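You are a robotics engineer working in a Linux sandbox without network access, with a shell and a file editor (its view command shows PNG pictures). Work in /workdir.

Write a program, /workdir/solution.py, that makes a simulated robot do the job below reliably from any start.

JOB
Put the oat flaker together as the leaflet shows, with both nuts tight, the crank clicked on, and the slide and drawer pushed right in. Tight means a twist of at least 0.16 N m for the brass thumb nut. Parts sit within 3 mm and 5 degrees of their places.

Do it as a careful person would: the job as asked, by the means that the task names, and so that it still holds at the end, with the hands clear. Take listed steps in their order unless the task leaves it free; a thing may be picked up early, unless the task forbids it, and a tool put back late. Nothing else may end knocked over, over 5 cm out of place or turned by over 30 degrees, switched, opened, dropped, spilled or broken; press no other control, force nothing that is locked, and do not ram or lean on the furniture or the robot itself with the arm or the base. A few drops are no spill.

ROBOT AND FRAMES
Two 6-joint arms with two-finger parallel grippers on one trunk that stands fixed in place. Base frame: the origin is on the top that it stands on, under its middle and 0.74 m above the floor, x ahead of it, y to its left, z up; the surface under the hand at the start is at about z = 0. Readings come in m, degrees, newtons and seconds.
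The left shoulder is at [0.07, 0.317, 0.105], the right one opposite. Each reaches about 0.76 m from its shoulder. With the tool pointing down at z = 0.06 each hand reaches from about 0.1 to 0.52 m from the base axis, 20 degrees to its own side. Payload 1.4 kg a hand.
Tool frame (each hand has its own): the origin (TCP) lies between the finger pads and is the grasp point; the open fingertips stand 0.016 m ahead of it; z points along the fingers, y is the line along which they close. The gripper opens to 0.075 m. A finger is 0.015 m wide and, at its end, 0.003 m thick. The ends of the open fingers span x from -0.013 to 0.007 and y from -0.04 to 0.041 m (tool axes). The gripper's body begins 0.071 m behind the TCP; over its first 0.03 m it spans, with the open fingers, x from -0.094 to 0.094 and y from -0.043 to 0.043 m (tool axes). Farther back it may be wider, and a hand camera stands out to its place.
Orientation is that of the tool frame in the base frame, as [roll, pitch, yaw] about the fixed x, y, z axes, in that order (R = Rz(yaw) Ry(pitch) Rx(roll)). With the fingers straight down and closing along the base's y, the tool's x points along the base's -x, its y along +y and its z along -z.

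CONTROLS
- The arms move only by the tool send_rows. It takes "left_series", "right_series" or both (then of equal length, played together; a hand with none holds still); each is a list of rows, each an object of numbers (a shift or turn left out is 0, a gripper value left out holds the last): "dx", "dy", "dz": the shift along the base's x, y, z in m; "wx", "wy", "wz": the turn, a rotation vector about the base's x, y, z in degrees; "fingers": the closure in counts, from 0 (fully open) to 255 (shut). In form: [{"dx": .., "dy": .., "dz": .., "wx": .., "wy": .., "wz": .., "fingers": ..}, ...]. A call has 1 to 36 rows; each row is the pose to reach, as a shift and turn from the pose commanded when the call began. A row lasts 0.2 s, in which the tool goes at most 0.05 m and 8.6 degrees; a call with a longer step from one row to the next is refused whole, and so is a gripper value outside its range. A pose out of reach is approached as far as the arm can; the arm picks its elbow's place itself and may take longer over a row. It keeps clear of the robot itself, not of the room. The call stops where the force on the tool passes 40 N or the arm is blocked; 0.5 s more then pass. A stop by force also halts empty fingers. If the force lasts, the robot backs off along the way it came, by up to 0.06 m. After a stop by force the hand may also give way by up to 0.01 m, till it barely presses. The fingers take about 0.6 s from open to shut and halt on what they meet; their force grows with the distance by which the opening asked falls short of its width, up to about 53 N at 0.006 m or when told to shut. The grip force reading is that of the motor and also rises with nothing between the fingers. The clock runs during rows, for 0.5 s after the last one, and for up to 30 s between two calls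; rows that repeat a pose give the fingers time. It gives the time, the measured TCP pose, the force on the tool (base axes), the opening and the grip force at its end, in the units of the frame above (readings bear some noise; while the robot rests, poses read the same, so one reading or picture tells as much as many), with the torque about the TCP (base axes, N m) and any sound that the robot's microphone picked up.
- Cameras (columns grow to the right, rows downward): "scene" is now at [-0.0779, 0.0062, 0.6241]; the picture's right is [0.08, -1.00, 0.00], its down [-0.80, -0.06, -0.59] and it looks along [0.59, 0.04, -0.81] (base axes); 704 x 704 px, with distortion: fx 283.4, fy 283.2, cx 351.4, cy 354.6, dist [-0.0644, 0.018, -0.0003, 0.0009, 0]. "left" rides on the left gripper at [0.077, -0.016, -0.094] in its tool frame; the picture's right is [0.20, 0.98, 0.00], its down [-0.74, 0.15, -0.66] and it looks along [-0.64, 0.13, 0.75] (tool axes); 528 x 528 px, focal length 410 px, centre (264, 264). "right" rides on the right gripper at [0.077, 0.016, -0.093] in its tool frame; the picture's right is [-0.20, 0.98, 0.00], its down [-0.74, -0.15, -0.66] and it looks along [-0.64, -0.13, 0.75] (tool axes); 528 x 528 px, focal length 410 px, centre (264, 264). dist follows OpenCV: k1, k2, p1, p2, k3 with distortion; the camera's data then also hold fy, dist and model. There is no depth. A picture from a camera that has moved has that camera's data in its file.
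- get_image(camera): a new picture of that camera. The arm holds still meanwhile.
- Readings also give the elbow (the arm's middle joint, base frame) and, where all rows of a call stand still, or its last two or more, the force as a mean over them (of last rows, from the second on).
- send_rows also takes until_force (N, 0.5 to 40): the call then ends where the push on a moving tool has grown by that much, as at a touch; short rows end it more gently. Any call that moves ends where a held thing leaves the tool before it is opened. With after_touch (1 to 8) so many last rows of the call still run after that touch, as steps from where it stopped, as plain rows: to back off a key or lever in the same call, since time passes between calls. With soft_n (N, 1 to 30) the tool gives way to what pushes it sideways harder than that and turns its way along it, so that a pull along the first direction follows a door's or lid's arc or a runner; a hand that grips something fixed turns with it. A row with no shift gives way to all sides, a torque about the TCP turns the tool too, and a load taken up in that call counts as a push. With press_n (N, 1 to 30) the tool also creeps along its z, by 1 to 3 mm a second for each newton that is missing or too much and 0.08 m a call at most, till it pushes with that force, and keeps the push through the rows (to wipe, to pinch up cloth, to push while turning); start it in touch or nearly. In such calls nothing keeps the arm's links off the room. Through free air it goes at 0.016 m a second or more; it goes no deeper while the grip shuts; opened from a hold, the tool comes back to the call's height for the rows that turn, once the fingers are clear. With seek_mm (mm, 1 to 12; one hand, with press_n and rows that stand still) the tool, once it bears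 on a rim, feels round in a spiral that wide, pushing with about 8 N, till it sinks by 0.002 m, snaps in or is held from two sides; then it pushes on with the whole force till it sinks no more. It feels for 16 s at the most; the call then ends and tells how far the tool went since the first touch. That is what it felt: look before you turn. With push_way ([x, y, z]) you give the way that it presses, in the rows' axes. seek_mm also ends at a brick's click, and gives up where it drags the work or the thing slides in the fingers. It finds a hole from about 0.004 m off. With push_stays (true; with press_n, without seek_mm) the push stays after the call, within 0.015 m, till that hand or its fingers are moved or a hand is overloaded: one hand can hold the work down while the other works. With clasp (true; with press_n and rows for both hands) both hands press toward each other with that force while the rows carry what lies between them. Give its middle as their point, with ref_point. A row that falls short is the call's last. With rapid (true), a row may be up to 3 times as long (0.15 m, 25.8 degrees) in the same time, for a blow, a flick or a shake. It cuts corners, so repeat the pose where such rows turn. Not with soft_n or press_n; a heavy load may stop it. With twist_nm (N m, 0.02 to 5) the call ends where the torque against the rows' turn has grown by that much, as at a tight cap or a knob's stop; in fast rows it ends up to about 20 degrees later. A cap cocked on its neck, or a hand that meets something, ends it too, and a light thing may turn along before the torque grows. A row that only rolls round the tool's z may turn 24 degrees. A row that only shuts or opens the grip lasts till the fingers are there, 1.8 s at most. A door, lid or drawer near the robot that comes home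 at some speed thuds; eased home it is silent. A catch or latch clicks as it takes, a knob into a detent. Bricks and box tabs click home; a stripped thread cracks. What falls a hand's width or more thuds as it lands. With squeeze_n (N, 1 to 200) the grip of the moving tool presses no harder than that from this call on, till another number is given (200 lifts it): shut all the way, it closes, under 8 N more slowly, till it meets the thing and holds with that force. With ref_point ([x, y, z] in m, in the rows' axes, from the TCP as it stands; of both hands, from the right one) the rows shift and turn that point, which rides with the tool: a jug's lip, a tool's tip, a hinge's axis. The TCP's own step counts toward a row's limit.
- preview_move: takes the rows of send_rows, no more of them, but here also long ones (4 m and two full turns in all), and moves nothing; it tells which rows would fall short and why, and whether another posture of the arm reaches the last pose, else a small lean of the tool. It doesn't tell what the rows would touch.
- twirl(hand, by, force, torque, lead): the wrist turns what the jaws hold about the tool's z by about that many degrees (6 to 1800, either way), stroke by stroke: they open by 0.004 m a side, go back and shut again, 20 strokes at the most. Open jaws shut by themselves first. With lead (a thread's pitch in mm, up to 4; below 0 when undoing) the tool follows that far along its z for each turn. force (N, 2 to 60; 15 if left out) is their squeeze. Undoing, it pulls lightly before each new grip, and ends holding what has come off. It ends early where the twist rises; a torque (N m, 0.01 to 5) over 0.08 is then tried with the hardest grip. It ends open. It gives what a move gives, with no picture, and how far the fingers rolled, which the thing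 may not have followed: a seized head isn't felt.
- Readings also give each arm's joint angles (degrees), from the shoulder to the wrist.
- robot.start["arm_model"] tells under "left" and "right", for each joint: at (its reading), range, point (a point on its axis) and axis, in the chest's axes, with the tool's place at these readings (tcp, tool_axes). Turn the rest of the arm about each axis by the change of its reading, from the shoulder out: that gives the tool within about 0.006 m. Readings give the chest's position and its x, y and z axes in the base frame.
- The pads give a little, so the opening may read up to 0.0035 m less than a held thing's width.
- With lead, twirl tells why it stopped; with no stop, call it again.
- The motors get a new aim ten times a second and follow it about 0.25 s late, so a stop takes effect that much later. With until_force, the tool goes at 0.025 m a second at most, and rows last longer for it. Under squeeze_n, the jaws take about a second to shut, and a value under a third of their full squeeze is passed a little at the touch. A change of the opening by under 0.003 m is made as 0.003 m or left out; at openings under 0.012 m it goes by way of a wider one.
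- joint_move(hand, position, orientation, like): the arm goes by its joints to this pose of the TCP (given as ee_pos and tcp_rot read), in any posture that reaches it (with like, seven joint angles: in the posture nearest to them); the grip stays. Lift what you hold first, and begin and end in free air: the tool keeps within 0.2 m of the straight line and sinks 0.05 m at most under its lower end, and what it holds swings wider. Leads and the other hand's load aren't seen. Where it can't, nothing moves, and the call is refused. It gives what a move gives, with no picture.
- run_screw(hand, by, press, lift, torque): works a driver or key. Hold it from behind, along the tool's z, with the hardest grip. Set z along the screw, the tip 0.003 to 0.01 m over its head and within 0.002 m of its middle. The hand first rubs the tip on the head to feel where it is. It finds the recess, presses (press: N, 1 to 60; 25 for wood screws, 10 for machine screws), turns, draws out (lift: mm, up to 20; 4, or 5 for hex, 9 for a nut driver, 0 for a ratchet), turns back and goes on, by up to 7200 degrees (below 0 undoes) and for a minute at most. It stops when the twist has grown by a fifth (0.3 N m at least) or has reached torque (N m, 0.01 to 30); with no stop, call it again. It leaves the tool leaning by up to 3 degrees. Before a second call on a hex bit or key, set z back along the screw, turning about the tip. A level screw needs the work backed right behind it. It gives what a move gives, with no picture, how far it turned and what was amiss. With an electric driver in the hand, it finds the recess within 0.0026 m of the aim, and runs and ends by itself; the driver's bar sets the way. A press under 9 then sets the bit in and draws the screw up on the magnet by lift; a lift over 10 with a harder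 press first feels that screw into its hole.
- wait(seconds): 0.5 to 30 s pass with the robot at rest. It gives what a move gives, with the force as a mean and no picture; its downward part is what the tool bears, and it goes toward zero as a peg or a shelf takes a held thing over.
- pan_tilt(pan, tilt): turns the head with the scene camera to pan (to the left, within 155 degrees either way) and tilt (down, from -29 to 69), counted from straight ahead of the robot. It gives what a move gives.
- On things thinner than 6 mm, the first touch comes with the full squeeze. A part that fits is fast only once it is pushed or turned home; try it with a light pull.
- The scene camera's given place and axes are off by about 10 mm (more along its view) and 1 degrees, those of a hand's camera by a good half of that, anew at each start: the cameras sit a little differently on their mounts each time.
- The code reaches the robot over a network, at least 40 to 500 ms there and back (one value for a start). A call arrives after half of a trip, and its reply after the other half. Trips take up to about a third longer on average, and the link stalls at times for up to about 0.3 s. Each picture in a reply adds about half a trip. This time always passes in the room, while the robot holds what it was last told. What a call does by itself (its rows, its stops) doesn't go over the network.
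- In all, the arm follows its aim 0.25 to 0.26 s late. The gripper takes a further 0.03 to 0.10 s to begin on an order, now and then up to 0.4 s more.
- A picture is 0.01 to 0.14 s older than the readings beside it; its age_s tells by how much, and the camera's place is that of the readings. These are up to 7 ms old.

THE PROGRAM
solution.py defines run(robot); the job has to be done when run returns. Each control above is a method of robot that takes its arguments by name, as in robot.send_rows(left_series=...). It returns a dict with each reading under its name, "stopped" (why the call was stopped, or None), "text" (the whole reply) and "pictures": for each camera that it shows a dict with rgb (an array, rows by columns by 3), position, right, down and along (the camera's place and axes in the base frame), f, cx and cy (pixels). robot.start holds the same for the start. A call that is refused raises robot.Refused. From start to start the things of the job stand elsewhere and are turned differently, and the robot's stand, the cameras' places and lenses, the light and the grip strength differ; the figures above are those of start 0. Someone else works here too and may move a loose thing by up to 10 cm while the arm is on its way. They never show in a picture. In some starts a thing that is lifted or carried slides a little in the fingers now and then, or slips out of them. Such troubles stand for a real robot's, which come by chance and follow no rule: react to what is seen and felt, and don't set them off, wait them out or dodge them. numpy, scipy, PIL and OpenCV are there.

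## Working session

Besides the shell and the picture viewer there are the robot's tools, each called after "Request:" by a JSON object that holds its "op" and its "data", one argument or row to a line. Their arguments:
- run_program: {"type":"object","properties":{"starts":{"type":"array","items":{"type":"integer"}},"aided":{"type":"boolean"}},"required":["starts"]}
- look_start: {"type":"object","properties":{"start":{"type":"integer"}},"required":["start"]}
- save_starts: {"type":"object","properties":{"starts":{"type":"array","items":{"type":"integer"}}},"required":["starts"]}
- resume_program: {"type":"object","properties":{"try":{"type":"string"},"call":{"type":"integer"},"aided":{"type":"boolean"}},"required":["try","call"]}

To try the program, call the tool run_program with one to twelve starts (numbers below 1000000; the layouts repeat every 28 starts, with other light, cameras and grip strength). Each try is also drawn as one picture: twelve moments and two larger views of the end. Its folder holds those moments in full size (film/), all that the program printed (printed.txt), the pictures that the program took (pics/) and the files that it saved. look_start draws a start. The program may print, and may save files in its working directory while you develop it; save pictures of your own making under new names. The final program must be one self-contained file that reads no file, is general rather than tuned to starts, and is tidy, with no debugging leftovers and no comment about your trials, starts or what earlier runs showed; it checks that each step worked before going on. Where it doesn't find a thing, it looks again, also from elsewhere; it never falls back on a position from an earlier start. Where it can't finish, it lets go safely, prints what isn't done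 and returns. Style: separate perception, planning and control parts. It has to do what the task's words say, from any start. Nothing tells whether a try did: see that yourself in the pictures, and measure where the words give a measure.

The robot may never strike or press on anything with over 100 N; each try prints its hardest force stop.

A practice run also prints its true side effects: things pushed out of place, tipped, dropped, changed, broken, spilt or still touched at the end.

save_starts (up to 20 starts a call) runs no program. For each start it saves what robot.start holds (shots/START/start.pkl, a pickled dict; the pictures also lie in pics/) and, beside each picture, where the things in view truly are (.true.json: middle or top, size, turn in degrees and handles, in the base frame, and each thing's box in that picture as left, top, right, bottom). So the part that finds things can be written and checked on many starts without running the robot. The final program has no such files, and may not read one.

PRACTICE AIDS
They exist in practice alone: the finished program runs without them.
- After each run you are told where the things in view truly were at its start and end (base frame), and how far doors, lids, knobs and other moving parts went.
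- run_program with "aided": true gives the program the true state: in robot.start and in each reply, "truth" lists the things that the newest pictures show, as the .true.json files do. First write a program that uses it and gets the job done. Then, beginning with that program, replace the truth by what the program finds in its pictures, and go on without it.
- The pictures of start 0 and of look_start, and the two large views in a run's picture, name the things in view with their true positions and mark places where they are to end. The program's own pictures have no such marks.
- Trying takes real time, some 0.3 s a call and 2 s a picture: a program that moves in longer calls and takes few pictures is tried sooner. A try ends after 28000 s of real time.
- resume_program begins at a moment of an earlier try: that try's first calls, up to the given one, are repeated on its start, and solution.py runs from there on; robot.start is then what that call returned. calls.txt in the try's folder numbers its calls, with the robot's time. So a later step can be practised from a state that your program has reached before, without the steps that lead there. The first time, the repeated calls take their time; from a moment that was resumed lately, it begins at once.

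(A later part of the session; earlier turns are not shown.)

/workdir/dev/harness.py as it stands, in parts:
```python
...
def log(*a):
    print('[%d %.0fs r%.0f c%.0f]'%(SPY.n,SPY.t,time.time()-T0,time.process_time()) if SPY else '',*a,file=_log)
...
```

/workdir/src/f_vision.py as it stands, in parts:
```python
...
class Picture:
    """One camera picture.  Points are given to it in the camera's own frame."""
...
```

View /workdir/view/a.png

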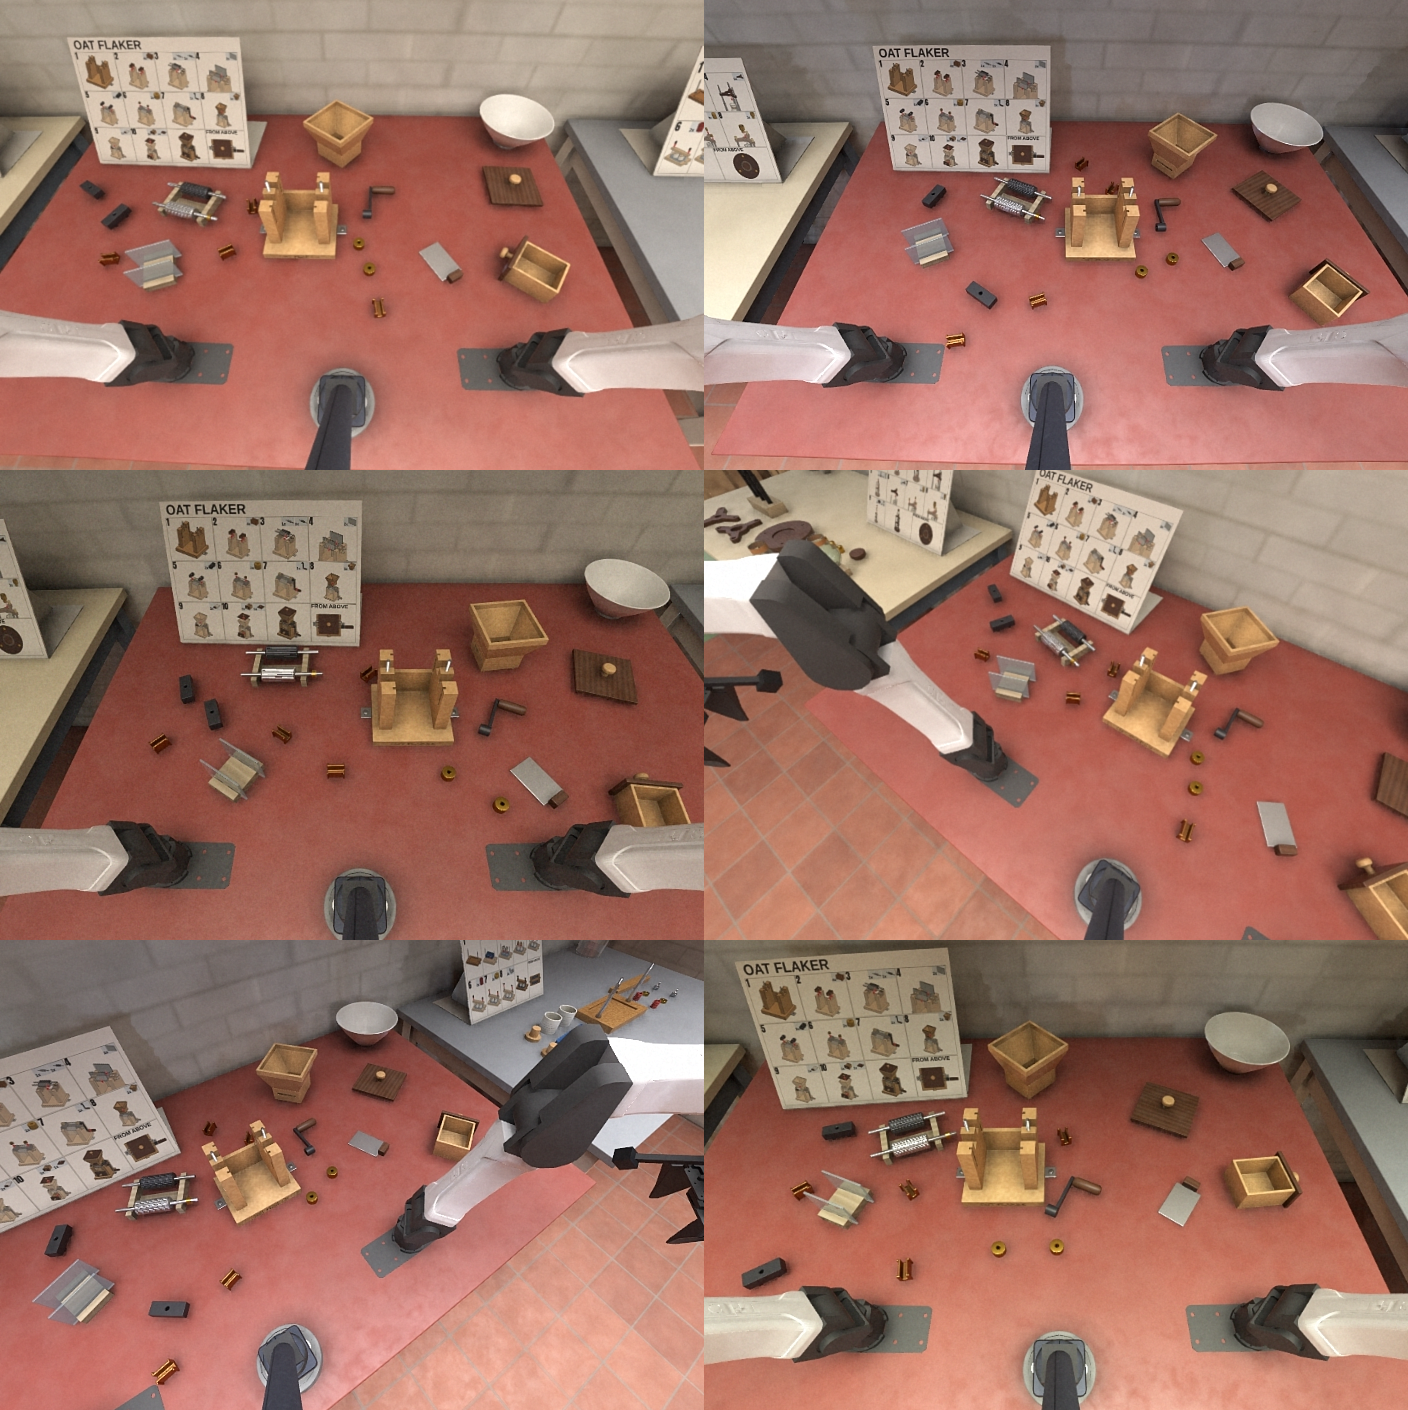

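```bash
cd /workdir && cat > dev/seg.py <<'EOF'
import os; os.chdir('/tmp')
exec(open('/workdir/dev/harness.py').read())
def hues(p):
    logs=np.log(cv2.GaussianBlur(p.rgb,(0,0),.9)+10)
    red,yellow=logs[...,0]-logs[...,1],logs[...,1]-logs[...,2]
    rough=(red>.35)&(np.abs(yellow)<.3)
    cast=np.median(yellow[rough]); rough=(red>.3)&(np.abs(yellow-cast)<.1)
    def local(v):
        k=lambda a:cv2.resize(cv2.GaussianBlur(cv2.resize(a.astype(np.float32),None,fx=.125,fy=.125,interpolation=cv2.INTER_AREA),(0,0),3),a.shape[::-1])
        return (k(v*rough)+.002*np.median(v[rough]))/(k(rough)+.002)
    return red/local(red),yellow-local(yellow),logs[...,0]-local(logs[...,0])
ims=[]
def load(f):
    d=json.load(open(f[:-4]+'.json')); d['rgb']=cv2.imread(f)[...,::-1].copy(); return d
P=[Picture(pickle.load(open(f'/workdir/runs/014_start{s}/scene.pkl','rb'))[2]['pictures']['scene']) for s in (0,2,16,17,21,25)]
P+=[Picture(load(sorted(glob.glob(f'/workdir/runs/014_start{s}/pics/*_left.png'))[k])) for s,k in ((9,3),(21,5),(25,6))]
for p in P:
    r,y,b=hues(p); m=(r<.68)|(np.abs(y)>.13)
    im=p.rgb.copy(); im[~m]=im[~m]*.0+[0,0,160]
    im=(255*(im/255)**.8).astype(np.uint8)
    ims.append(cv2.resize(im[170:540,40:664] if p.size==704 else im[::-1,::-1][215:],(560,332)))
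cv2.imwrite('/workdir/view/a.png',np.vstack([np.hstack(ims[i:i+3]) for i in (0,3,6)])[...,::-1])
EOF
python dev/seg.py; python - <<'EOF'
import glob,re,numpy as np
np.set_printoptions(precision=2,suppress=True,linewidth=200)
E=[]
for f in glob.glob('/workdir/runs/014*/log.txt'):
    L=open(f).read().split('\n')
    i=[k for k,l in enumerate(L) if '] frame' in l][0]
    E.append([[float(x) for x in L[i+k].split('[')[2].strip(']').split()] for k in (1,2)])
E=np.array(E); print(E.mean(0)); print(E.std(0))
EOF
```

```text
[[-0.01  0.22  0.18  1.16 -0.47 -0.1  -0.02  0.13 -0.1   0.04 -0.79  0.   -0.51 -0.22 -0.43 -0.   -0.04  0.    0.94  0.99  0.98]
 [-0.29  0.17  0.27  1.05 -0.51  0.71  0.05 -0.13  0.34 -0.05 -0.72  0.   -0.41  0.06 -0.64 -0.07 -0.04  0.01  0.99  0.94  0.99]]
[[0.89 0.34 0.19 1.65 1.33 1.53 0.28 1.23 0.78 0.11 0.36 0.   0.83 0.92 0.21 0.05 0.09 0.02 0.07 0.06 0.08]
 [0.8  0.23 0.17 2.33 1.05 2.53 0.28 1.23 0.83 0.19 0.25 0.   0.39 0.51 0.28 0.08 0.05 0.02 0.05 0.09 0.06]]
```

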